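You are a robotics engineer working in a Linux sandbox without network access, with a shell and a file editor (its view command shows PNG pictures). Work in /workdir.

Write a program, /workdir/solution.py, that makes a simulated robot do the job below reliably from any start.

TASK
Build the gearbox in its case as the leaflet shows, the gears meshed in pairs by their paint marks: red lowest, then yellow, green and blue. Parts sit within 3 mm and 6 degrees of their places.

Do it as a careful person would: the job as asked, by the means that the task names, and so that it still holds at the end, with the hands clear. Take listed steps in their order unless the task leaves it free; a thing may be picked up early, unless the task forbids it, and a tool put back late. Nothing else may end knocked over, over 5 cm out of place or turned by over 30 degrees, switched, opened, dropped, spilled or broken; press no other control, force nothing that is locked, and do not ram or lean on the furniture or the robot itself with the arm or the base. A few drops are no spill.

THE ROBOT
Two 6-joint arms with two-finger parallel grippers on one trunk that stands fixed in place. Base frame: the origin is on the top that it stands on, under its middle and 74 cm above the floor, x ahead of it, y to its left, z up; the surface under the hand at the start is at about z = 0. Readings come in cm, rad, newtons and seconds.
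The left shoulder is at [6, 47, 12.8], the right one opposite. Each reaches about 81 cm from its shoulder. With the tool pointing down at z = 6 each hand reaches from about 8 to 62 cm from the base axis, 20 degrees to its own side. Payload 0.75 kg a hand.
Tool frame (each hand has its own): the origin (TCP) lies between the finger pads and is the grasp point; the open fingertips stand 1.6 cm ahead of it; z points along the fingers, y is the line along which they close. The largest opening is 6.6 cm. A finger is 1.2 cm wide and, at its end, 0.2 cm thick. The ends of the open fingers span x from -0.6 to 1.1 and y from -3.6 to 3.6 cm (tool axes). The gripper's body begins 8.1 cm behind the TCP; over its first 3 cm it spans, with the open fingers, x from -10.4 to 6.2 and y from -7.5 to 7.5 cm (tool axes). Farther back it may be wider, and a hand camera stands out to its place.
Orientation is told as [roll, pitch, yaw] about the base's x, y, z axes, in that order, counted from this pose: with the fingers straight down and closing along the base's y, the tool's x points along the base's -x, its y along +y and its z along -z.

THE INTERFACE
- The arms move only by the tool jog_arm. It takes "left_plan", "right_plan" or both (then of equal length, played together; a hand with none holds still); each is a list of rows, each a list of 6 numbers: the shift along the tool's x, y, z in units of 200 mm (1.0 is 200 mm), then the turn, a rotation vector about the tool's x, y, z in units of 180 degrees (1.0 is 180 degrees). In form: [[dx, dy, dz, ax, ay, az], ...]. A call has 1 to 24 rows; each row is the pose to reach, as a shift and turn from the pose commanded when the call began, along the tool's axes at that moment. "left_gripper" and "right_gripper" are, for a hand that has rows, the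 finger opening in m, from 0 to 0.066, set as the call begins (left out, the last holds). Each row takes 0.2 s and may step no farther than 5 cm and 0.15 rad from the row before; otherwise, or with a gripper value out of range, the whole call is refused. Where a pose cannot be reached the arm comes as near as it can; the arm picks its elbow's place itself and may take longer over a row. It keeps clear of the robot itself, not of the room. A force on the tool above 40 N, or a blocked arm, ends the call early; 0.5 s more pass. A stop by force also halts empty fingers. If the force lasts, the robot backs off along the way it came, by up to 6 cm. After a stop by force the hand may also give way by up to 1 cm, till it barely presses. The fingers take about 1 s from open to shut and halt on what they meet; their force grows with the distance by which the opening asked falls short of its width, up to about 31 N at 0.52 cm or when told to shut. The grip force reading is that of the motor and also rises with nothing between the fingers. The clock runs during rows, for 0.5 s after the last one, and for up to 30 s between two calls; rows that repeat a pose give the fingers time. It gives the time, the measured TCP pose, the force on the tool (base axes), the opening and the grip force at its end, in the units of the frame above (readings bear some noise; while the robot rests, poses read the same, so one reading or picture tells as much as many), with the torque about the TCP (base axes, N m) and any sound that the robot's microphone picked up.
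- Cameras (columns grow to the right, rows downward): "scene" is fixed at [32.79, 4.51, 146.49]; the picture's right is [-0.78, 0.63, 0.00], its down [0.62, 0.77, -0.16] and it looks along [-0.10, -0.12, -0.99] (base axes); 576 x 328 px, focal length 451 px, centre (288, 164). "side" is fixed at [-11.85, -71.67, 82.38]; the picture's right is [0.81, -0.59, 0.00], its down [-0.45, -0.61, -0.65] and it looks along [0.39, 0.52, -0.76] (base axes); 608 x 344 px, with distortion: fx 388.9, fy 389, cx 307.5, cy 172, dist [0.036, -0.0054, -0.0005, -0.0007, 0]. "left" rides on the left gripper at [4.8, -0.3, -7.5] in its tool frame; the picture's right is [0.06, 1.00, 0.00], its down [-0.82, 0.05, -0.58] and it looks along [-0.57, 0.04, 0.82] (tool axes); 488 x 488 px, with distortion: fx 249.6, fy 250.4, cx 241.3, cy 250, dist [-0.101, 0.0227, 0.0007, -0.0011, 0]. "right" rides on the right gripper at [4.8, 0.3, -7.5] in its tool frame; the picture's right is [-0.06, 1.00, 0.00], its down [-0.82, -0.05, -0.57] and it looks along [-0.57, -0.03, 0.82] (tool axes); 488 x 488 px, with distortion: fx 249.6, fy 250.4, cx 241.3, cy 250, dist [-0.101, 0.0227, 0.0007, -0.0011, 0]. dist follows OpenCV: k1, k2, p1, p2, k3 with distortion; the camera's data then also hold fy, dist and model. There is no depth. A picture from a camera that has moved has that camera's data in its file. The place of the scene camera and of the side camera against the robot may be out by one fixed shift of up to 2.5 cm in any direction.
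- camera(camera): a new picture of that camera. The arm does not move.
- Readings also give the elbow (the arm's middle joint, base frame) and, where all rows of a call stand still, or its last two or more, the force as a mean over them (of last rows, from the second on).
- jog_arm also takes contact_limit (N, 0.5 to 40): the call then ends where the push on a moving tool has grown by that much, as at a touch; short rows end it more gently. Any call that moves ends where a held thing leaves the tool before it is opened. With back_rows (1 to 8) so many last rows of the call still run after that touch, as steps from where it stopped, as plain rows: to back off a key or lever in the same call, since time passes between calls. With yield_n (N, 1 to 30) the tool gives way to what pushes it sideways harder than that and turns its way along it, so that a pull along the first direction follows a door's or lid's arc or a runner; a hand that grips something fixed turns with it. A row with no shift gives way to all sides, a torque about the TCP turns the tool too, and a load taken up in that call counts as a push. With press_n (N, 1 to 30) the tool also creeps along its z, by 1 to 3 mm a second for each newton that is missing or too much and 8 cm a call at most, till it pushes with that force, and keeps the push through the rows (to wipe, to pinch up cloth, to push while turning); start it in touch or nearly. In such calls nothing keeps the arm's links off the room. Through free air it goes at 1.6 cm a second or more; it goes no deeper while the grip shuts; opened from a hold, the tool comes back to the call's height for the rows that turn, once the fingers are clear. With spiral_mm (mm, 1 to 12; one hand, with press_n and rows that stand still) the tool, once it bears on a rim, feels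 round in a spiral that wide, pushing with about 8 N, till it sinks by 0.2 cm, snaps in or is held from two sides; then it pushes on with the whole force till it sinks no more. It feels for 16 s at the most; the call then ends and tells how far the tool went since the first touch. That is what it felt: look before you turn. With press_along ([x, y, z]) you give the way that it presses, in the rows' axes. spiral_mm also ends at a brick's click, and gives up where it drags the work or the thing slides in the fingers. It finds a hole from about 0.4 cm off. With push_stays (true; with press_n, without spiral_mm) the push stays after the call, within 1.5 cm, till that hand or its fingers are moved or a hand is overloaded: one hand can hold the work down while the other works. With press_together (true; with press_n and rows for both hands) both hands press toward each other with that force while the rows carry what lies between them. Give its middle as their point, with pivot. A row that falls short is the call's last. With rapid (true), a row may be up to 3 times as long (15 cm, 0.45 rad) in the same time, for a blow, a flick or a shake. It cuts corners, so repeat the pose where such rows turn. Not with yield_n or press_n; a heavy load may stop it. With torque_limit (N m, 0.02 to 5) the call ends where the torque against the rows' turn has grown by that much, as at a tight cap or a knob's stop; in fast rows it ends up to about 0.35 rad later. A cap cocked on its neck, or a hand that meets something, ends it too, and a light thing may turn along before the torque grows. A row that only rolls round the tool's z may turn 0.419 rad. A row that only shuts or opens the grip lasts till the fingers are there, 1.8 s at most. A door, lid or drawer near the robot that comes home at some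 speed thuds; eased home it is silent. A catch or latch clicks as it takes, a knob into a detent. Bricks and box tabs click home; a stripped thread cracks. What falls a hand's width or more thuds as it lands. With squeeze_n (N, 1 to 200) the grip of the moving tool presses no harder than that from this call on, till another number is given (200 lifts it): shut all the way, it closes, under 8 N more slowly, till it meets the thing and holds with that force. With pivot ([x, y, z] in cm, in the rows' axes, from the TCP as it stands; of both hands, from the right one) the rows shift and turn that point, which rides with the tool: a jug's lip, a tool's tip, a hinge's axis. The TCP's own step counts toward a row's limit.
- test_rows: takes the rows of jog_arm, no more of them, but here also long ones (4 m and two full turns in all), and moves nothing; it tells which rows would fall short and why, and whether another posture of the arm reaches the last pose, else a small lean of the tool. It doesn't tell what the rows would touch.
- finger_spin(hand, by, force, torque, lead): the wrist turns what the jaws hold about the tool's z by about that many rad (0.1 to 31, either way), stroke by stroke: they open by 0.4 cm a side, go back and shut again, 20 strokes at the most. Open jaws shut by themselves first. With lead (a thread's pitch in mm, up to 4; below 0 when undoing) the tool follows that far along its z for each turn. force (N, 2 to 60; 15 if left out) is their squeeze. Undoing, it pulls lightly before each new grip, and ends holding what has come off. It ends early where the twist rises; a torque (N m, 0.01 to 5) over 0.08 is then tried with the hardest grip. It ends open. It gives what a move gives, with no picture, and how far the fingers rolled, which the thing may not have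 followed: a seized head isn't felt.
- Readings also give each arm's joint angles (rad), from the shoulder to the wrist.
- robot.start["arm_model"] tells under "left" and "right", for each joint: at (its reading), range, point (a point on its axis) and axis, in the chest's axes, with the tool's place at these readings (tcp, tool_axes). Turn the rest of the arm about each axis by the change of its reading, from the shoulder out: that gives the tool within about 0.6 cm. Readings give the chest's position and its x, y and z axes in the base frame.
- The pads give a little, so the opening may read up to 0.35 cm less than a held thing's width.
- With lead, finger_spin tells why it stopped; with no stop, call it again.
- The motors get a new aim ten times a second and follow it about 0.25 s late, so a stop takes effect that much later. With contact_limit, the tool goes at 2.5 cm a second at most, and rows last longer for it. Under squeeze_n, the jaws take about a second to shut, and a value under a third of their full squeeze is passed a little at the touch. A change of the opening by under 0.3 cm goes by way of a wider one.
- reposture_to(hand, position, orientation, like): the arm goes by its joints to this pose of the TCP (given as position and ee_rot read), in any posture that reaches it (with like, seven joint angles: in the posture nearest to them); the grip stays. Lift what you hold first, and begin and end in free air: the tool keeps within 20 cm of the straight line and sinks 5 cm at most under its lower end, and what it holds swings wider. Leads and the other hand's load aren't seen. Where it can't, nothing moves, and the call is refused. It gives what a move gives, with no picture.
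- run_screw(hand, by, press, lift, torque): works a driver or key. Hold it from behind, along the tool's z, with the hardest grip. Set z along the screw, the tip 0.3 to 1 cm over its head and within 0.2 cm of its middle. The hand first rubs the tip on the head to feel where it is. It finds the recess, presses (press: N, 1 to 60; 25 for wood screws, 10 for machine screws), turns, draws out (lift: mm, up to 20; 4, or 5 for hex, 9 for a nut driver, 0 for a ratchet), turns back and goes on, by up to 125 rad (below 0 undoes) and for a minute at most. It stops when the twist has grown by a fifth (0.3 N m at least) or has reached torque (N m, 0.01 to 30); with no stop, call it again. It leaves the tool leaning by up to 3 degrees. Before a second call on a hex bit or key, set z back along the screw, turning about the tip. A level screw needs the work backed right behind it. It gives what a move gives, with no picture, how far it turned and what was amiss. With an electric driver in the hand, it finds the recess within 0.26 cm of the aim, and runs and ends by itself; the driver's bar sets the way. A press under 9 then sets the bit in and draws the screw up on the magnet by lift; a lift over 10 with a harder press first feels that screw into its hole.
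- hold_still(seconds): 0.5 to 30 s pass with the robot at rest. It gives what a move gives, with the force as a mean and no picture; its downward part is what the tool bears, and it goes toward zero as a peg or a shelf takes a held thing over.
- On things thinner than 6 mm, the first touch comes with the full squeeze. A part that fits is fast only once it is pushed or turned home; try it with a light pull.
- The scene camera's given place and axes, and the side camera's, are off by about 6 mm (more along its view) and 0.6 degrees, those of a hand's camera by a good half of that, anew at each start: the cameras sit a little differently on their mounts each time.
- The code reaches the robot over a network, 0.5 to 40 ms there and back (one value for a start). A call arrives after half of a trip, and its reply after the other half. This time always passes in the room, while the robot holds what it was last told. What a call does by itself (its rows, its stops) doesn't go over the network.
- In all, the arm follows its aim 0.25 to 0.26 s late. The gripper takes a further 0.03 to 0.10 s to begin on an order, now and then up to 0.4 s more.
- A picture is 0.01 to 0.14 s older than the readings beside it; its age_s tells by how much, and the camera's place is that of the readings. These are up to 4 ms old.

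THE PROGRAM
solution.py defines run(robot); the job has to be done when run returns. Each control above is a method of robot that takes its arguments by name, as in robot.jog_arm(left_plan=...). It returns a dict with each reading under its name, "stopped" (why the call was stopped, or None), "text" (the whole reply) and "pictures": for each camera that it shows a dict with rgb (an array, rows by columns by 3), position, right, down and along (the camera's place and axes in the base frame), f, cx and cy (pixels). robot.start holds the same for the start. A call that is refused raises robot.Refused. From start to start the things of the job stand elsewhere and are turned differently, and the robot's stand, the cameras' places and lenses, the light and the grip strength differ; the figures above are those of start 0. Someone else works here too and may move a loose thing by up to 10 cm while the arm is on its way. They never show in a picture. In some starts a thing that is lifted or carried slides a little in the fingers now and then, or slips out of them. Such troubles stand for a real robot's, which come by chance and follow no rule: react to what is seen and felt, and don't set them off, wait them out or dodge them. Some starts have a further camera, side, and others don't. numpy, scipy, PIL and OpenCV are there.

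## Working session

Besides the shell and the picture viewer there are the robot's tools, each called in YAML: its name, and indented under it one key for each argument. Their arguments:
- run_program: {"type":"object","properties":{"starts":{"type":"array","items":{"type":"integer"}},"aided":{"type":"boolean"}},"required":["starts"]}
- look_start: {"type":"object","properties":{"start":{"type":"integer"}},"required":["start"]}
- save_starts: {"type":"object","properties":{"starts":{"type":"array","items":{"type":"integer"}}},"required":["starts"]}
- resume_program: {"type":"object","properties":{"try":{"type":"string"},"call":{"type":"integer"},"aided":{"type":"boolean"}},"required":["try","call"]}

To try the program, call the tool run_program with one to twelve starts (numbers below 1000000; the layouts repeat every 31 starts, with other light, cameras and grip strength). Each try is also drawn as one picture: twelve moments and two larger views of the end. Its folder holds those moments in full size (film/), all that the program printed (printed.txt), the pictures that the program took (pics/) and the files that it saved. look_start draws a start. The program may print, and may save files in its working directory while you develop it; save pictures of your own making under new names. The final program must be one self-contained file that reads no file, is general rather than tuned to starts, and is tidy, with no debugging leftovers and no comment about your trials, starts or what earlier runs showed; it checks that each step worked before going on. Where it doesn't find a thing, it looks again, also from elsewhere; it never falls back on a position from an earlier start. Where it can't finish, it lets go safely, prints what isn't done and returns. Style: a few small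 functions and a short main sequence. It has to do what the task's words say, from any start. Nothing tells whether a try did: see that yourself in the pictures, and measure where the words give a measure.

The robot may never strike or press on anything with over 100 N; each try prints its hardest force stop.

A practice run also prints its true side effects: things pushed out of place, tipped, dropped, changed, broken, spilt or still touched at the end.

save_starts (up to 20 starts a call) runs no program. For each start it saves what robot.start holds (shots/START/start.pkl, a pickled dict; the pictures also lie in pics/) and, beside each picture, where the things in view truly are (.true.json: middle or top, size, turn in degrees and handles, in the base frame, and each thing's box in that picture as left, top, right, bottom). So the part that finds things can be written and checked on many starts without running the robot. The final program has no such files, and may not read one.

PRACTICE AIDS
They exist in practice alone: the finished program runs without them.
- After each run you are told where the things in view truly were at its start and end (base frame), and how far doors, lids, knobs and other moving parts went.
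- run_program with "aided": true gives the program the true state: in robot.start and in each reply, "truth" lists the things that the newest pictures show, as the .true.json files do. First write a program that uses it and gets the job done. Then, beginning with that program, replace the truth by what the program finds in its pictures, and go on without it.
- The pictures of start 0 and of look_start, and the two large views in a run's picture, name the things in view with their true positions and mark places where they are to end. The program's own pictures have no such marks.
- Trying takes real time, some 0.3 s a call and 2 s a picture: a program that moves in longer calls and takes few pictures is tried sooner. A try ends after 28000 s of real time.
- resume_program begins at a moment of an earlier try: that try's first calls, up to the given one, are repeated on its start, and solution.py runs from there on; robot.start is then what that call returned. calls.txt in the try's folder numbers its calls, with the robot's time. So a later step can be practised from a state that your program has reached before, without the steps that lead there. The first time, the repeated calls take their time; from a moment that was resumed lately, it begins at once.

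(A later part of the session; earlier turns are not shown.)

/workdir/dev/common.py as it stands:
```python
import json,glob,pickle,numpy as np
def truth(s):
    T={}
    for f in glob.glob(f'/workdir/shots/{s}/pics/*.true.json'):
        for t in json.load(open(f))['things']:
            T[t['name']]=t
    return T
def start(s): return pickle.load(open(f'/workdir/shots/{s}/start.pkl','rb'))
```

View /workdir/pics/m_side.png

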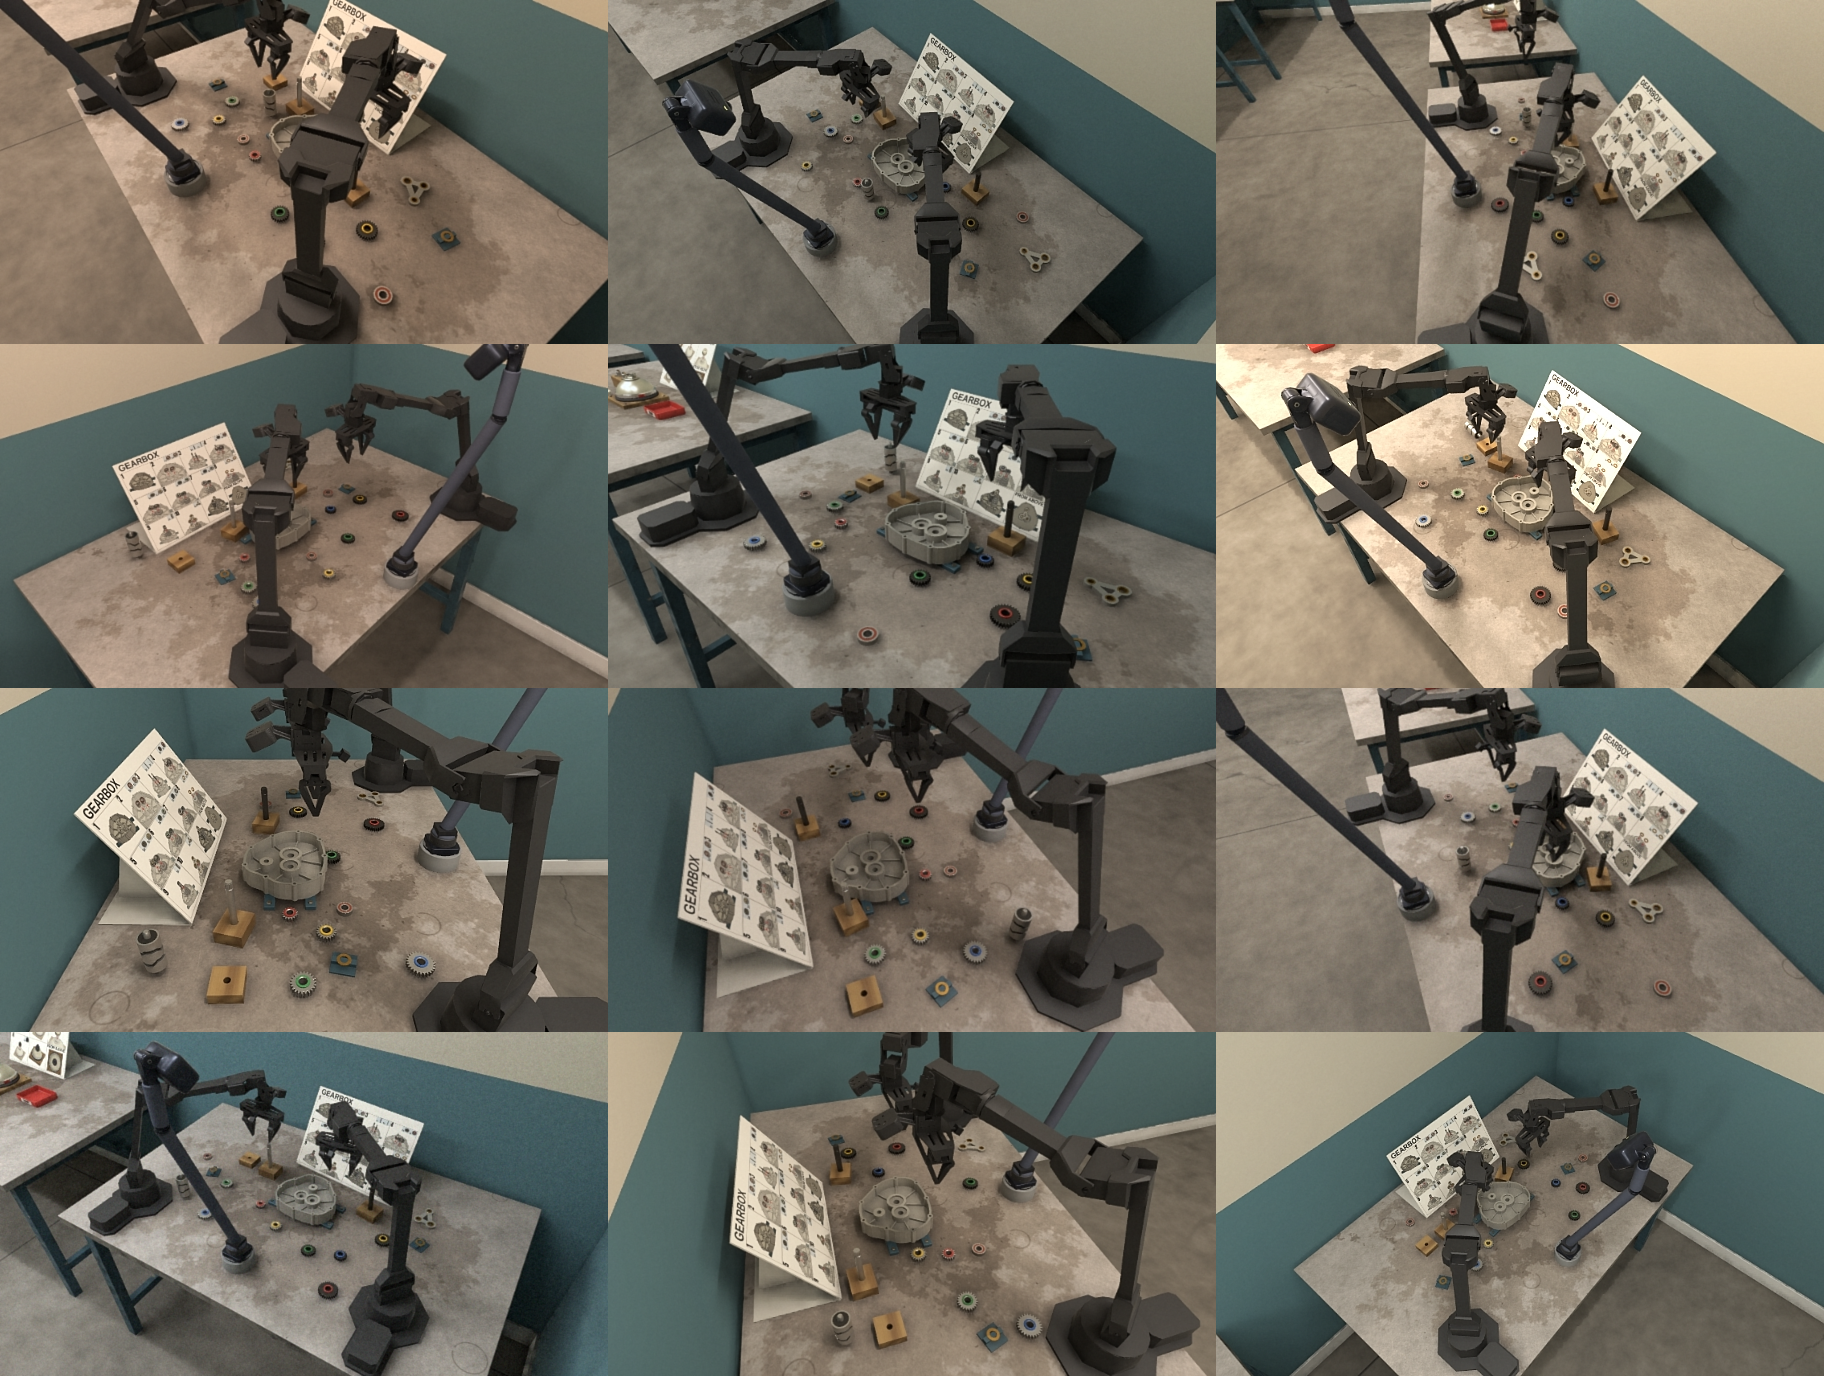

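```bash
cd /workdir; cat > dev/lib0.py <<'E'
import pickle, time
import numpy as np
from scipy.spatial.transform import Rotation as Rot

DOWN = np.diag([-1.0, 1.0, -1.0])
def pose(p, R):
    T = np.eye(4); T[:3, :3] = R; T[:3, 3] = p; return T
def rpy(r, p, y): return Rot.from_euler('xyz', [r, p, y]).as_matrix() @ DOWN
LOG = []
def note(kind, r, **kw):
    LOG.append(dict(kind=kind, **kw, r={k: ({c: {a: b for a, b in p.items() if a != 'rgb'} for c, p in v.items()} if k == 'pictures' else v) for k, v in r.items()}))
    pickle.dump(LOG, open('log.pkl', 'wb'))
class Arm:
    def __init__(s, robot, side):
        s.robot, s.side = robot, side
        s.read(robot.start); s.cmd = s.T.copy()
    def read(s, r):
        s.r = r
        s.T = pose(r[s.side + '_position'], rpy(*r[s.side + '_ee_rot']))
    def rows(s, A, B, step=4.0, turn=0.13, hold=0):
        D = np.linalg.inv(A) @ B
        v = Rot.from_matrix(D[:3, :3]).as_rotvec()
        n = int(max(1, np.ceil(np.linalg.norm(D[:3, 3]) / step), np.ceil(np.linalg.norm(v) / turn)))
        rows = [list(np.r_[D[:3, 3] / 20, v / np.pi] * k / n) for k in range(1, n + 1)]
        return rows + rows[-1:] * hold
    def go(s, T, grip=None, step=4.0, hold=0, **kw):
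        rows = s.rows(s.cmd, T, step=step, hold=hold)
        a = {s.side + '_plan': [[float(x) for x in r] for r in rows]}
        if grip is not None: a[s.side + '_gripper'] = grip / 100
        t = time.time()
        r = s.robot.jog_arm(**a, **kw)
        s.cmd = T.copy(); s.read(r)
        e = Rot.from_matrix(s.T[:3, :3] @ T[:3, :3].T).as_rotvec()
        print(s.side, 'go', T[:3, 3].round(2), 'err', (s.T - T)[:3, 3].round(2), np.degrees(e).round(1), 'F', r[s.side + '_wrist_force'], 'w', r[s.side + '_width'], r['stopped'], list(r.get('pictures', {})), round(time.time() - t, 2))
        note('go', r, side=s.side, cmd=T)
        return r
    def look(s, cam=None):
        t = time.time()
        r = s.robot.camera(camera=cam or s.side); note('pic', r, side=cam or s.side); print('pic', round(time.time() - t, 2)); return r
E
cat dev/lib0.py > solution.py; cat >> solution.py <<'E'

def run(robot):
    L, R = Arm(robot, 'left'), Arm(robot, 'right')
    r = L.go(pose([25, 35, 28], rpy(0, 0, 0)))
    print(r['text'])
    for p in ([46, -18, 24], [46, -10, 24], [46, -2, 24],[46, 4, 24], [42, 4, 17], [42, -2, 17], [42, -10, 17], [42, -18, 17]):
        R.go(pose(p, rpy(0, -0.25, 0)), hold=2)
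        r = R.look()
    print(r['text'])
    for p in ([32, -10, 20], [32, -10, 12], [32, -10, 7], [28, -10, 7]):
        R.go(pose(p, rpy(0, 0, 0)), hold=2)
        R.look()
    R.go(pose([28, -10, 25], rpy(0, 0, 0)))
    R.go(pose([25, -45, 28], rpy(0, 0, 0)))
    R.look('scene'); R.look('side')
E
```

```text
(no output)
```

run_program:
  starts: [0]
  aided: true

```text
start 0: the program ran to its end; ended at 23 s after 29 calls; force stops 0; side effects: none; picture: runs/004_start0/film.png
truly, at the start (base frame, cm): small ball bearing middle [20.1, 4.8, 0.6], turned 76.0 degrees; input shaft middle [40.7, 5.2, 7.0], turned -89.0 degrees; red marked input gear middle [19.2, -3.1, 0.9], turned -32.0 degrees; yellow marked input gear middle [18.2, 16.2, 0.9], turned -136.0 degrees; green marked input gear middle [25.7, 21.5, 0.9], turned 75.0 degrees; blue marked input gear middle [7.8, 21.5, 0.9], turned -61.0 degrees; small shaft washer middle [26.4, 32.8, 1.5], turned -92.0 degrees; large ball bearing middle [20.3, -54.0, 0.6], turned 87.0 degrees; output shaft middle [33.0, -28.9, 6.4], turned -89.0 degrees; red marked output gear middle [16.0, -34.8, 0.9], turned 20.0 degrees; yellow marked output gear middle [28.4, -39.9, 0.9], turned 45.0 degrees; green marked output gear middle [14.1, -23.5, 0.9], turned 168.0 degrees; blue marked output gear middle [24.2, -21.2, 0.9], turned 103.0 degrees; large shaft washer middle [42.3, -52.6, 1.5], turned -99.0 degrees; selector drum middle [32.7, 9.6, 5.1], turned 167.0 degrees; bearing plate middle [46.3, -38.0, 0.5], turned 122.0 degrees
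truly, at the end (base frame, cm): small ball bearing middle [20.1, 4.8, 0.6], turned 76.0 degrees; input shaft middle [40.7, 5.2, 7.0], turned -89.0 degrees; red marked input gear middle [19.2, -3.1, 0.9], turned -32.0 degrees; yellow marked input gear middle [18.2, 16.2, 0.9], turned -136.0 degrees; green marked input gear middle [25.7, 21.5, 0.9], turned 75.0 degrees; blue marked input gear middle [7.8, 21.5, 0.9], turned -61.0 degrees; small shaft washer middle [26.4, 32.8, 1.5], turned -92.0 degrees; large ball bearing middle [20.3, -54.0, 0.6], turned 87.0 degrees; output shaft middle [33.0, -28.9, 6.4], turned -89.0 degrees; red marked output gear middle [16.0, -34.8, 0.9], turned 20.0 degrees; yellow marked output gear middle [28.4, -39.9, 0.9], turned 45.0 degrees; green marked output gear middle [14.1, -23.5, 0.9], turned 168.0 degrees; blue marked output gear middle [24.2, -21.2, 0.9], turned 103.0 degrees; large shaft washer middle [42.3, -52.6, 1.5], turned -99.0 degrees; selector drum middle [32.7, 9.6, 5.1], turned 167.0 degrees; bearing plate middle [46.3, -38.0, 0.5], turned 122.0 degrees
left go [25. 35. 28.] err [ 0.14  0.03 -0.09] [-0.6 -0.2  0.1] F [2.9, -2.9, 2.4] w 6.61 None [] 1.5
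clock: 2.4
left_position: [25.14, 35.03, 27.91]
left_ee_rot: [-0.011, -0.003, 0.001]
left_wrist_force: [2.9, -2.9, 2.4]
left_torque: [-0.01, -0.11, 0.13]
left_width: 6.61
left_finger_force: 0.0
left_joint angles: [0.552, -0.431, 0.0, 1.822, 0.007, 1.742, 0.555]
left_elbow: [-0.11, 50.69, 42.59]
right_position: [35.88, -28.94, 23.26]
right_ee_rot: [-0.01, 0.012, 0.004]
right_wrist_force: [0.2, 0.5, 1.8]
right_torque: [0.03, 0.03, 0.05]
right_width: 6.61
right_finger_force: 0.0
right_joint angles: [0.545, -0.024, 0.0, 1.585, -0.002, 1.597, 0.541]
right_elbow: [10.49, -44.3, 42.9]
left joints allow a turn about the tool's z of: [3.491, -2.443]
chest position: [0.0, 0.0, 12.79]
chest axes: [[1.0, 0.0, 0.0], [0.0, 1.0, 0.0], [0.0, 0.0, 1.0]]
right go [ 46. -18.  24.] err [-0.01  0.11 -0.27] [-0.3  0.3  0. ] F [-8.2, -6.5, -4.3] w 6.61 None [] 1.0
pic 0.58
right go [ 46. -10.  24.] err [-0.02 -0.09 -0.12] [-0.5  0.2  0.3] F [-8.7, -11.1, -6.2] w 6.61 None [] 1.16
pic 0.68
right go [46. -2. 24.] err [ 0.05 -6.38 -0.17] [-0.4  0.2 -0.1] F [-3.9, -4.8, -1.1] w 6.61 None [] 0.63
pic 0.51
right go [46.  4. 24.] err [  0.1  -12.33  -0.2 ] [-0.3  0.1 -0.2] F [-3.1, -2.7, -0.4] w 6.61 None [] 0.5
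pic 0.58
right go [42.  4. 17.] err [  0.11 -12.31  -1.15] [-1.1  0.8 -0.1] F [9.0, 10.0, 2.9] w 6.61 None [] 1.08
pic 0.54
right go [42. -2. 17.] err [  0.07 -12.15  -0.99] [-0.8  0.5 -0.4] F [7.0, 7.8, 2.5] w 6.61 None [] 0.77
pic 0.56
right go [ 42. -10.  17.] err [ -0.08 -12.11  -0.63] [-0.5  0.6 -0.4] F [7.3, 5.7, 1.1] w 6.61 None [] 0.94
pic 0.7
right go [ 42. -18.  17.] err [ -0.12 -12.1   -0.42] [-0.1  0.6 -0.3] F [5.7, 3.8, 1.6] w 6.61 None [] 0.82
pic 0.54
taken
right go [ 32. -10.  20.] err [ -0.15 -12.55  -0.31] [-0.5 -0.1 -0.2] F [-3.4, -3.1, -2.9] w 6.61 None [] 0.85
pic 0.59
right go [ 32. -10.  12.] err [  0.05 -12.34   0.18] [ 0.2 -0.7 -0.3] F [2.2, 0.8, 3.4] w 6.61 None [] 0.75
pic 0.58
right go [ 32. -10.   7.] err [  0.22 -12.15   0.19] [ 0.2 -0.7 -0.3] F [0.5, 0.3, 2.7] w 6.61 None [] 0.81
pic 0.69
right go [ 28. -10.   7.] err [  0.06 -12.14  -0.41] [-0.5 -0.1 -0. ] F [5.9, 4.3, -0.7] w 6.61 None [] 0.57
pic 0.58
right go [ 28. -10.  25.] err [ -0.2  -12.43  -0.93] [-0.9  0.3 -0.5] F [0.5, -0.2, -3.2] w 6.61 None [] 1.03
right go [ 25. -45.  28.] err [ -0.51 -11.9   -0.44] [ 1.  -0.  -0.4] F [-3.2, 2.0, -3.7] w 6.61 None [] 1.25
pic 0.51
pic 0.49
```

```bash
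cd /workdir; ls runs/004_start0 runs/004_start0/*/ | head -80; cat runs/004_start0/calls.txt | head -8
```

```text
runs/004_start0:
calls.txt
film
film.png
log.pkl
pics
printed.txt
solution.py

runs/004_start0/film/:
00_0s.png
01_6s.png
02_6s.png
03_12s.png
04_12s.png
05_18s.png
06_18s.png
07_23s.png
08_23s.png
09_23s.png
10_23s.png
11_23s.png

runs/004_start0/pics/:
000_left.json
000_left.png
000_right.json
000_right.png
000_scene.json
000_scene.png
000_side.json
000_side.png
003_right.json
003_right.png
006_right.json
006_right.png
008_right.json
008_right.png
010_right.json
010_right.png
012_right.json
012_right.png
014_right.json
014_right.png
017_right.json
017_right.png
019_right.json
019_right.png
021_right.json
021_right.png
023_right.json
023_right.png
026_right.json
026_right.png
028_right.json
028_right.png
032_scene.json
032_scene.png
033_side.json
033_side.png
1 2.4 s jog_arm
2 4.1 s jog_arm
3 4.1 s camera
4 5.6 s jog_arm
5 5.7 s camera
6 6.5 s jog_arm
7 6.5 s camera
8 7.3 s jog_arm
```

```bash
cd /workdir; cat > dev/mont.py <<'E'
import sys,cv2,numpy as np,os
# usage: mont.py out cols scale files... [crop=x0,y0,x1,y1]
out,cols,sc=sys.argv[1],int(sys.argv[2]),float(sys.argv[3])
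fs=[a for a in sys.argv[4:] if not a.startswith('crop=')]
crop=[list(map(int,a[5:].split(','))) for a in sys.argv[4:] if a.startswith('crop=')]
ims=[]
for f in fs:
    i=cv2.imread(f)
    if crop: c=crop[0]; i=i[c[1]:c[3],c[0]:c[2]]
    i=cv2.resize(i,None,fx=sc,fy=sc,interpolation=cv2.INTER_CUBIC if sc>1 else cv2.INTER_AREA)
    cv2.putText(i,os.path.basename(f)[:-4],(2,12),0,0.45,(0,255,255),1)
    ims.append(i)
h=max(i.shape[0] for i in ims);w=max(i.shape[1] for i in ims)
ims=[cv2.copyMakeBorder(i,0,h-i.shape[0],0,w-i.shape[1],0) for i in ims]
while len(ims)%cols: ims.append(np.zeros_like(ims[0]))
cv2.imwrite(out,np.vstack([np.hstack(ims[i:i+cols]) for i in range(0,len(ims),cols)]))
E
python3 - <<'E'
import cv2,numpy as np
a=[cv2.resize(cv2.imread(f'/workdir/runs/004_start0/pics/{n}_right.png')[::-1,::-1],None,fx=1.9,fy=1.9,interpolation=cv2.INTER_CUBIC) for n in ('008','003')]
cv2.imwrite('/workdir/pics/a.png',np.hstack(a))
E
```

```text
(no output)
```

View /workdir/pics/a.png

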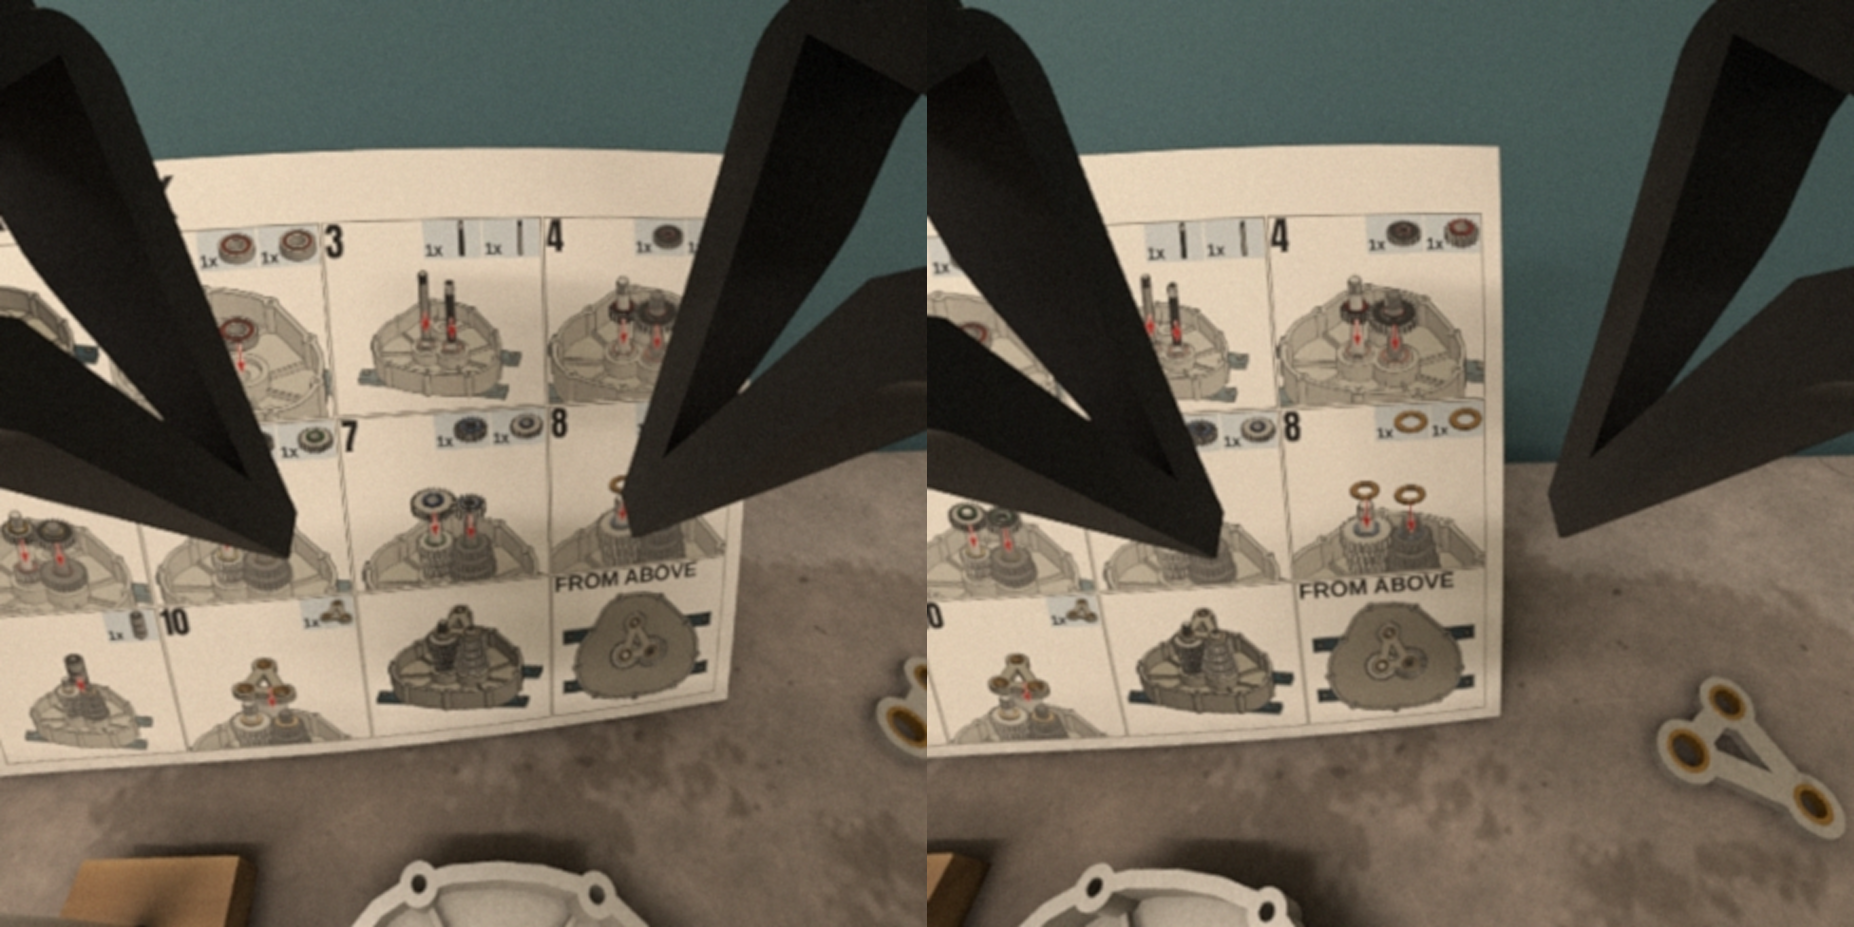

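```bash
cd /workdir; P=runs/004_start0/pics; python3 dev/mont.py pics/a.png 3 1.25 $P/010_right.png $P/014_right.png $P/017_right.png $P/019_right.png $P/021_right.png $P/026_right.png
```

```text
(no output)
```

View /workdir/pics/a.png

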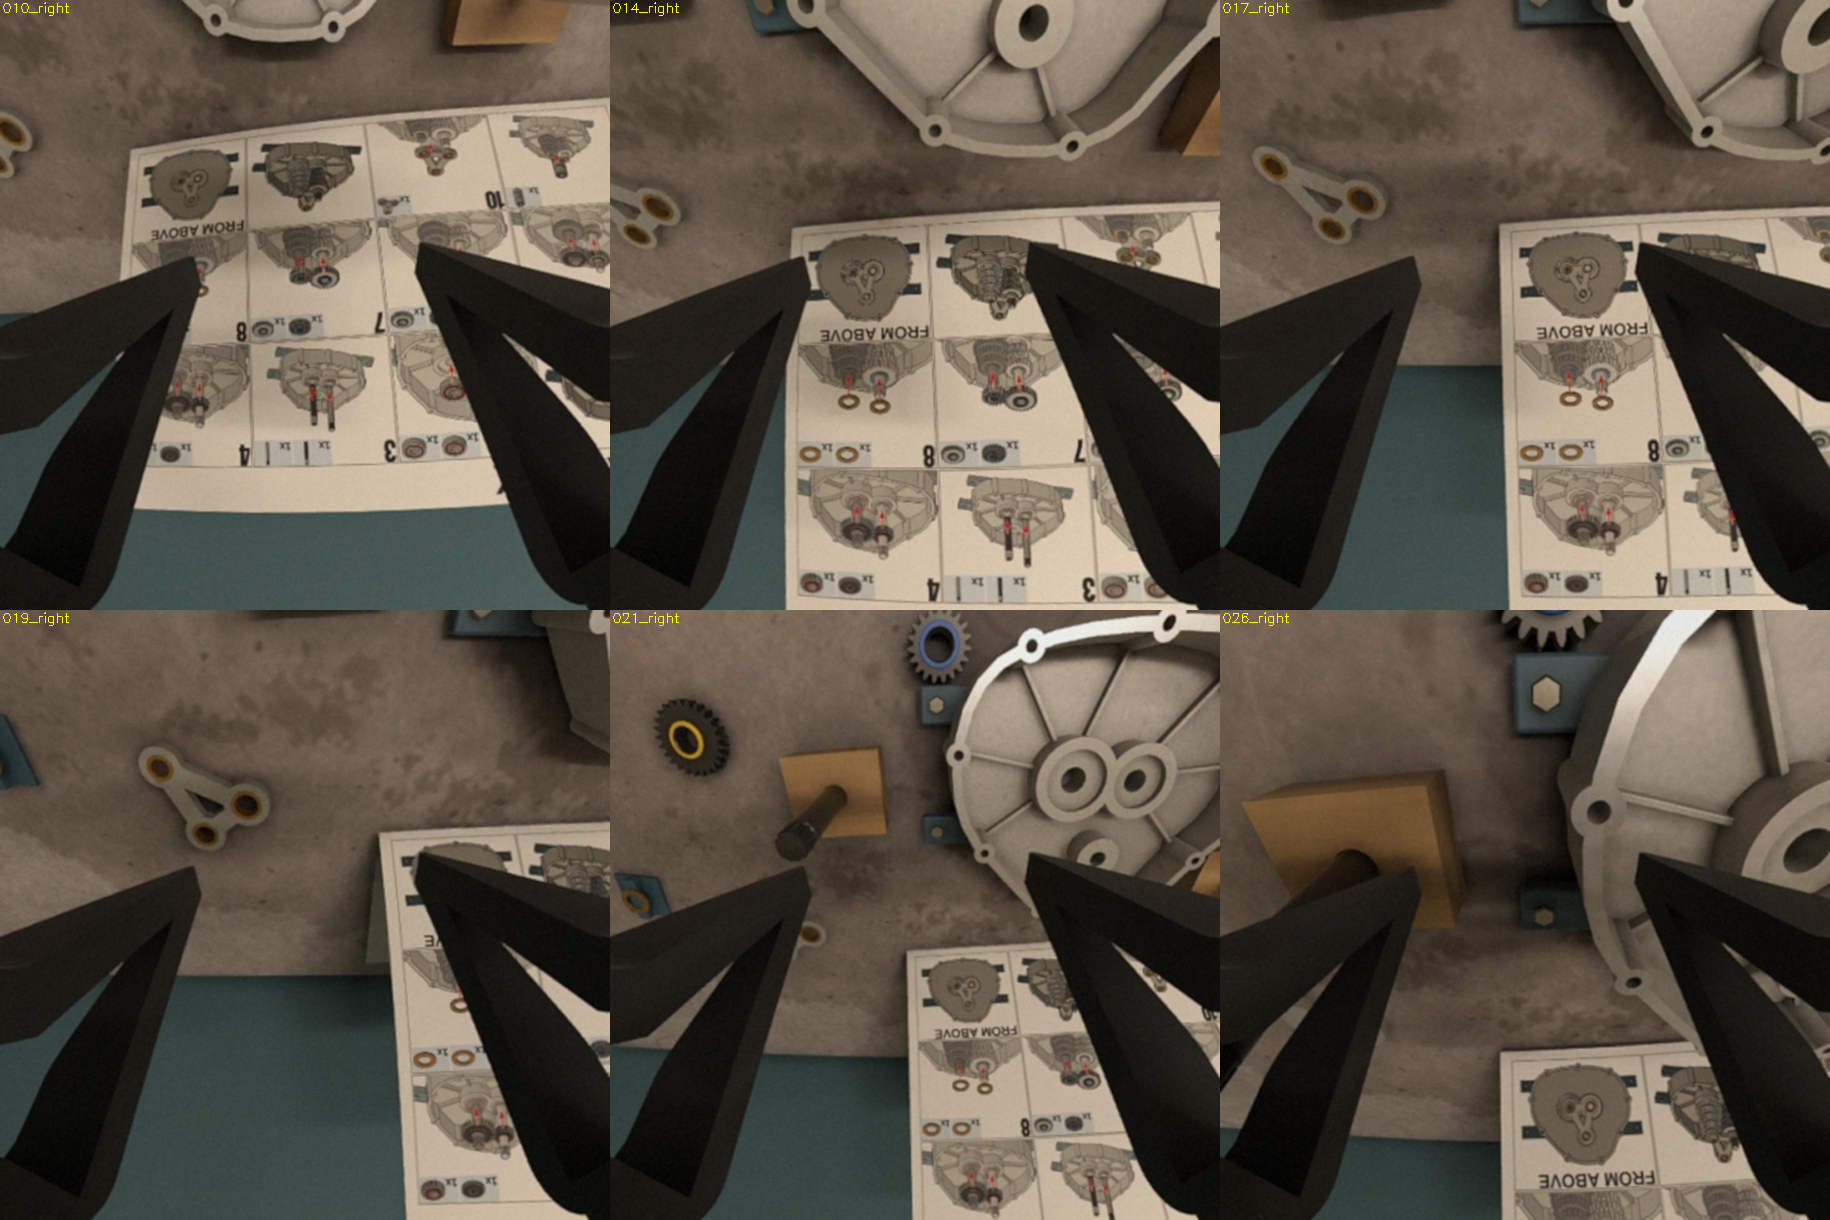

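```bash
cd /workdir; python3 - <<'E'
import pickle
L=pickle.load(open('runs/004_start0/log.pkl','rb'))
print(L[1]['r'].keys()); print(L[2]['r'].keys())
print(L[1]['r'].get('truth'))
print(L[2]['r']['pictures'])
print(L[18]['r'].get('truth'))
for i in (5,7): print(L[i]['r']['text'][-400:])
E
python3 -c "
import cv2;print(cv2.imread('/workdir/runs/004_start0/film.png').shape, cv2.imread('/workdir/runs/004_start0/film/00_0s.png').shape)"
```

```text
dict_keys(['stopped', 'text', 'clock', 'left_position', 'left_ee_rot', 'left_wrist_force', 'left_mean force', 'left_torque', 'left_width', 'left_finger_force', 'left_joint angles', 'left_elbow', 'right_position', 'right_ee_rot', 'right_wrist_force', 'right_mean force', 'right_torque', 'right_width', 'right_finger_force', 'right_joint angles', 'right_elbow', "right joints allow a turn about the tool's z of", 'chest position', 'chest axes', 'truth', 'pictures'])
dict_keys(['stopped', 'text', 'taken', 'truth', 'pictures'])
[{'name': 'small ball bearing', 'centre': [20.1, 4.8, 0.6], 'size': [3.5, 3.5, 1.1], 'yaw': 76.0, 'tilt': 0, 'foot_top_z': [0.0, 1.1]}, {'name': 'input shaft', 'centre': [40.7, 5.2, 7.0], 'size': [1.5, 1.5, 13.2], 'yaw': -89.0, 'tilt': 0, 'foot_top_z': [0.4, 13.6]}, {'name': 'red marked input gear', 'centre': [19.2, -3.1, 0.9], 'size': [3.5, 3.5, 1.7], 'yaw': -32.0, 'tilt': 0, 'foot_top_z': [0.0, 1.7]}, {'name': 'yellow marked input gear', 'centre': [18.2, 16.2, 0.9], 'size': [4.1, 4.1, 1.7], 'yaw': -136.0, 'tilt': 0, 'foot_top_z': [0.0, 1.7]}, {'name': 'green marked input gear', 'centre': [25.7, 21.5, 0.9], 'size': [4.7, 4.7, 1.7], 'yaw': 75.0, 'tilt': 0, 'foot_top_z': [0.0, 1.7]}, {'name': 'blue marked input gear', 'centre': [7.8, 21.5, 0.9], 'size': [5.3, 5.3, 1.7], 'yaw': -61.0, 'tilt': 0, 'foot_top_z': [0.0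, 1.7]}, {'name': 'small shaft washer', 'centre': [26.4, 32.8, 1.5], 'size': [2.7, 2.7, 0.2], 'yaw': -92.0, 'tilt': 0, 'foot_top_z': [1.4, 1.6]}, {'name': 'large ball bearing', 'centre': [20.3, -54.0, 0.6], 'size': [4.0, 4.0, 1.1], 'yaw': 87.0, 'tilt': 0, 'foot_top_z': [0.0, 1.1]}, {'name': 'output shaft', 'centre': [33.0, -28.9, 6.4], 'size': [1.7, 1.7, 12.0], 'yaw': -89.0, 'tilt': 0, 'foot_top_z': [0.4, 12.4]}, {'name': 'red marked output gear', 'centre': [16.0, -34.8, 0.9], 'size': [5.9, 5.9, 1.7], 'yaw': 20.0, 'tilt': 0, 'foot_top_z': [0.0, 1.7]}, {'name': 'yellow marked output gear', 'centre': [28.4, -39.9, 0.9], 'size': [5.3, 5.3, 1.7], 'yaw': 45.0, 'tilt': 0, 'foot_top_z': [0.0, 1.7]}, {'name': 'green marked output gear', 'centre': [14.1, -23.5, 0.9], 'size': [4.7, 4.7, 1.7], 'yaw': 168.0, 'tilt': 0, 'foot_top_z': [0.0, 1.7]}, {'name': 'blue marked output gear', 'centre': [24.2, -21.2, 0.9], 'size': [4.1, 4.1, 1.7], 'yaw': 103.0, 'tilt': 0, 'foot_top_z': [0.0, 1.7]}, {'name': 'large shaft washer', 'centre': [42.3, -52.6, 1.5], 'size': [2.9, 2.9, 0.2], 'yaw': -99.0, 'tilt': 0, 'foot_top_z': [1.4, 1.6]}, {'name': 'selector drum', 'centre': [32.7, 9.6, 5.1], 'size': [3.8, 3.8, 10.2], 'yaw': 167.0, 'tilt': 0, 'foot_top_z': [0.0, 10.2]}, {'name': 'bearing plate', 'centre': [46.3, -38.0, 0.5], 'size': [7.7, 8.7, 0.9], 'yaw': 122.0, 'tilt': 0, 'foot_top_z': [0.0, 0.9]}]
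{'right': {'position': array([ 39.51, -17.6 ,  29.75]), 'right': array([0.0584, 0.9983, 0.0106]), 'down': array([ 0.6533, -0.0463,  0.7557]), 'along': array([ 0.7549, -0.0372, -0.6549]), 'f': 249.6, 'cx': 241.3, 'cy': 250.0, 'fy': 250.4, 'dist': array([-0.101 ,  0.0227,  0.0007, -0.0011,  0.    ]), 'model': 'radial', 'age_s': 0.022}}
[{'name': 'small ball bearing', 'centre': [20.1, 4.8, 0.6], 'size': [3.5, 3.5, 1.1], 'yaw': 76.0, 'tilt': 0, 'foot_top_z': [0.0, 1.1]}, {'name': 'input shaft', 'centre': [40.7, 5.2, 7.0], 'size': [1.5, 1.5, 13.2], 'yaw': -89.0, 'tilt': 0, 'foot_top_z': [0.4, 13.6]}, {'name': 'red marked input gear', 'centre': [19.2, -3.1, 0.9], 'size': [3.5, 3.5, 1.7], 'yaw': -32.0, 'tilt': 0, 'foot_top_z': [0.0, 1.7]}, {'name': 'yellow marked input gear', 'centre': [18.2, 16.2, 0.9], 'size': [4.1, 4.1, 1.7], 'yaw': -136.0, 'tilt': 0, 'foot_top_z': [0.0, 1.7]}, {'name': 'green marked input gear', 'centre': [25.7, 21.5, 0.9], 'size': [4.7, 4.7, 1.7], 'yaw': 75.0, 'tilt': 0, 'foot_top_z': [0.0, 1.7]}, {'name': 'blue marked input gear', 'centre': [7.8, 21.5, 0.9], 'size': [5.3, 5.3, 1.7], 'yaw': -61.0, 'tilt': 0, 'foot_top_z': [0.0, 1.7]}, {'name': 'small shaft washer', 'centre': [26.4, 32.8, 1.5], 'size': [2.7, 2.7, 0.2], 'yaw': -92.0, 'tilt': 0, 'foot_top_z': [1.4, 1.6]}, {'name': 'large ball bearing', 'centre': [20.3, -54.0, 0.6], 'size': [4.0, 4.0, 1.1], 'yaw': 87.0, 'tilt': 0, 'foot_top_z': [0.0, 1.1]}, {'name': 'output shaft', 'centre': [33.0, -28.9, 6.4], 'size': [1.7, 1.7, 12.0], 'yaw': -89.0, 'tilt': 0, 'foot_top_z': [0.4, 12.4]}, {'name': 'red marked output gear', 'centre': [16.0, -34.8, 0.9], 'size': [5.9, 5.9, 1.7], 'yaw': 20.0, 'tilt': 0, 'foot_top_z': [0.0, 1.7]}, {'name': 'yellow marked output gear', 'centre': [28.4, -39.9, 0.9], 'size': [5.3, 5.3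, 1.7], 'yaw': 45.0, 'tilt': 0, 'foot_top_z': [0.0, 1.7]}, {'name': 'green marked output gear', 'centre': [14.1, -23.5, 0.9], 'size': [4.7, 4.7, 1.7], 'yaw': 168.0, 'tilt': 0, 'foot_top_z': [0.0, 1.7]}, {'name': 'blue marked output gear', 'centre': [24.2, -21.2, 0.9], 'size': [4.1, 4.1, 1.7], 'yaw': 103.0, 'tilt': 0, 'foot_top_z': [0.0, 1.7]}, {'name': 'large shaft washer', 'centre': [42.3, -52.6, 1.5], 'size': [2.9, 2.9, 0.2], 'yaw': -99.0, 'tilt': 0, 'foot_top_z': [1.4, 1.6]}, {'name': 'selector drum', 'centre': [32.7, 9.6, 5.1], 'size': [3.8, 3.8, 10.2], 'yaw': 167.0, 'tilt': 0, 'foot_top_z': [0.0, 10.2]}, {'name': 'bearing plate', 'centre': [46.3, -38.0, 0.5], 'size': [7.7, 8.7, 0.9], 'yaw': 122.0, 'tilt': 0, 'foot_top_z': [0.0, 0.9]}]
rce: 0.0
right_joint angles: [0.834, 0.812, 0.0, 0.271, -0.195, 1.892, 0.757]
right_elbow: [23.42, -27.89, 29.09]
right hand out of reach, approached as far as the arm can: row 1 (row 1: the arm is stretched; short by 1.0 cm and 0.0 rad)
right joints allow a turn about the tool's z of: [2.269, -3.665]
chest position: [0.0, 0.0, 12.79]
chest axes: [[1.0, 0.0, 0.0], [0.0, 1.0, 0.0], [0.0, 0.0, 1.0]]
orce: 0.1
right_joint angles: [0.834, 0.826, 0.0, 0.246, -0.197, 1.902, 0.756]
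right_elbow: [23.49, -27.7, 28.81]
right hand out of reach, approached as far as the arm can: row 1 (row 1: the arm is stretched; short by 3.0 cm and 0.0 rad)
right joints allow a turn about the tool's z of: [2.269, -3.665]
chest position: [0.0, 0.0, 12.79]
chest axes: [[1.0, 0.0, 0.0], [0.0, 1.0, 0.0], [0.0, 0.0, 1.0]]
(1000, 1280, 3) (400, 640, 3)
```

View /workdir/runs/004_start0/film.png

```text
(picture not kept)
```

```bash
cd /workdir/dev; cat > kin.py <<'E'
import numpy as np
from scipy.spatial.transform import Rotation as Rot
DOWN = np.diag([-1.0, 1.0, -1.0])
def pose(p, R=np.eye(3)):
    T = np.eye(4); T[:3, :3] = R; T[:3, 3] = p; return T
def rpy(r, p, y): return Rot.from_euler('xyz', [r, p, y]).as_matrix() @ DOWN
def rx(a): c,s=np.cos(a),np.sin(a); return np.array([[1,0,0],[0,c,-s],[0,s,c]])
def ry(a): c,s=np.cos(a),np.sin(a); return np.array([[c,0,s],[0,1,0],[-s,0,c]])
def rz(a): c,s=np.cos(a),np.sin(a); return np.array([[c,-s,0],[s,c,0],[0,0,1]])
SH={'left':np.array([6,47,12.79]),'right':np.array([6,-47,12.79])}
UP,FORE,HAND,BENT=30.585,30.0,19.97,0.19596
FLANGE=np.array([[0,0,1],[0,1,0],[-1,0,0.]])
def joints(r,side):
    q=np.delete(r[side+'_joint angles'],2)
    return q*([-1,1,1,-1,1,-1] if side=='left' else 1)
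def fk(q,side):
    R=rz(q[0]); e=SH[side]+R@ry(q[1]+BENT)@[0,0,UP]
    R=R@ry(q[1]+q[2]-np.pi/2); w=e+R[:,0]*FORE
    R=R@rx(q[3])@ry(q[4])@rx(q[5])@FLANGE
    return pose(w+R[:,2]*HAND,R)
def ik(T,side):
    w=T[:3,3]-T[:3,2]*HAND-SH[side]
    d=np.linalg.norm(w)
    if d>UP+FORE-0.05: return None
    q0=np.arctan2(w[1],w[0])
    bend=np.arccos((d*d-UP*UP-FORE*FORE)/(2*UP*FORE))
    q1=np.arctan2(np.hypot(w[0],w[1]),w[2])-np.arctan2(FORE*np.sin(bend),UP+FORE*np.cos(bend))-BENT
    q2=bend+BENT
    M=(rz(q0)@ry(q1+q2-np.pi/2)).T@T[:3,:3]@FLANGE.T
    return np.array([q0,q1,q2,np.arctan2(M[1,0],-M[2,0]),np.arccos(M[0,0]),np.arctan2(M[0,1],M[0,2])])
def tool(yaw,lean): return rz(yaw)@ry(lean)@DOWN
E
python3 - <<'E'
from common import *; from kin import *
import pickle
np.set_printoptions(precision=3,suppress=True,linewidth=200)
rs=[start(s) for s in (0,2,5)]+[l['r'] for l in pickle.load(open('../runs/004_start0/log.pkl','rb')) if l['kind']=='go'][:6]
for r in rs:
    for side in ('left','right'):
        q=joints(r,side); T=fk(q,side); M=pose(r[side+'_position'],rpy(*r[side+'_ee_rot']))
        print(side,(T-M)[:3,3],Rot.from_matrix(T[:3,:3]@M[:3,:3].T).as_rotvec(),ik(M,side)-q)
E
python3 - <<'E'
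from common import *
import cv2
def proj(p,X):
    d=X-p['position']; z=d@p['along']
    return np.stack([p['cx']+p['f']*(d@p['right'])/z,p['cy']+p['f']*(d@p['down'])/z],-1)
xs=np.arange(80,-5,-0.4); ys=np.arange(62,-62,-0.4)
X=np.stack(np.meshgrid(xs,ys,indexing='ij')+(np.full((len(xs),len(ys)),2.),),-1)
ims=[]
for s in range(30):
    p=start(s)['pictures']['scene']; u=proj(p,X).astype(np.float32)
    im=cv2.remap(p['rgb'][...,::-1].copy(),u[...,0],u[...,1],cv2.INTER_LINEAR)
    for y in (47,-47): cv2.circle(im,(int((62-y)/0.4),int(74/0.4)),int(55/0.4),(0,255,255),1)
    cv2.putText(im,str(s),(2,12),0,0.45,(0,255,255),1)
    ims.append(im)
cv2.imwrite('../pics/a.png',np.vstack([np.hstack(ims[i:i+6]) for i in range(0,30,6)]))
E
```

```text
left [-0.018 -0.001 -0.017] [ 0.003  0.001 -0.001] [ 0.    -0.004  0.006 -0.    -0.005 -0.001]
right [-0.022 -0.019 -0.009] [-0.     0.001 -0.002] [ 0.     0.    -0.001 -0.    -0.001 -0.002]
left [-0.005 -0.019 -0.001] [-0.001 -0.    -0.002] [ 0.     0.    -0.     0.     0.001 -0.001]
right [-0.049  0.033  0.047] [ 0.002 -0.     0.001] [-0.001  0.001  0.    -0.001  0.001 -0.   ]
left [ 0.04  -0.016 -0.027] [ 0.    -0.    -0.001] [-0.    -0.001  0.001 -0.001  0.001 -0.001]
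right [-0.023 -0.032  0.027] [0.    0.002 0.001] [ 0.001  0.001 -0.001 -0.002 -0.001  0.002]
left [0.002 0.02  0.02 ] [ 0.001 -0.001  0.001] [ 0.     0.     0.    -0.001 -0.001  0.001]
right [-0.012  0.001 -0.009] [-0.     0.001 -0.   ] [ 0.    -0.     0.    -0.    -0.001 -0.   ]
left [-0.069 -0.016 -0.023] [ 0.001  0.003 -0.003] [ 0.002 -0.    -0.001  0.001 -0.002 -0.001]
right [ 0.005 -0.004  0.064] [ 0.    -0.002  0.002] [-0.     0.001  0.     0.     0.     0.002]
left [-0.035  0.012 -0.013] [ 0.001  0.003 -0.001] [-0.    -0.001  0.     0.001 -0.002 -0.001]
right [ 0.005  0.003 -0.039] [-0.001  0.001  0.001] [ 0.    -0.002  0.002 -0.    -0.001  0.002]
left [-0.025  0.002 -0.003] [ 0.001  0.001 -0.002] [ 0.001 -0.    -0.    -0.001 -0.001 -0.001]Traceback (most recent call last):
  File "<stdin>", line 8, in <module>
TypeError: unsupported operand type(s) for -: 'NoneType' and 'float'
```

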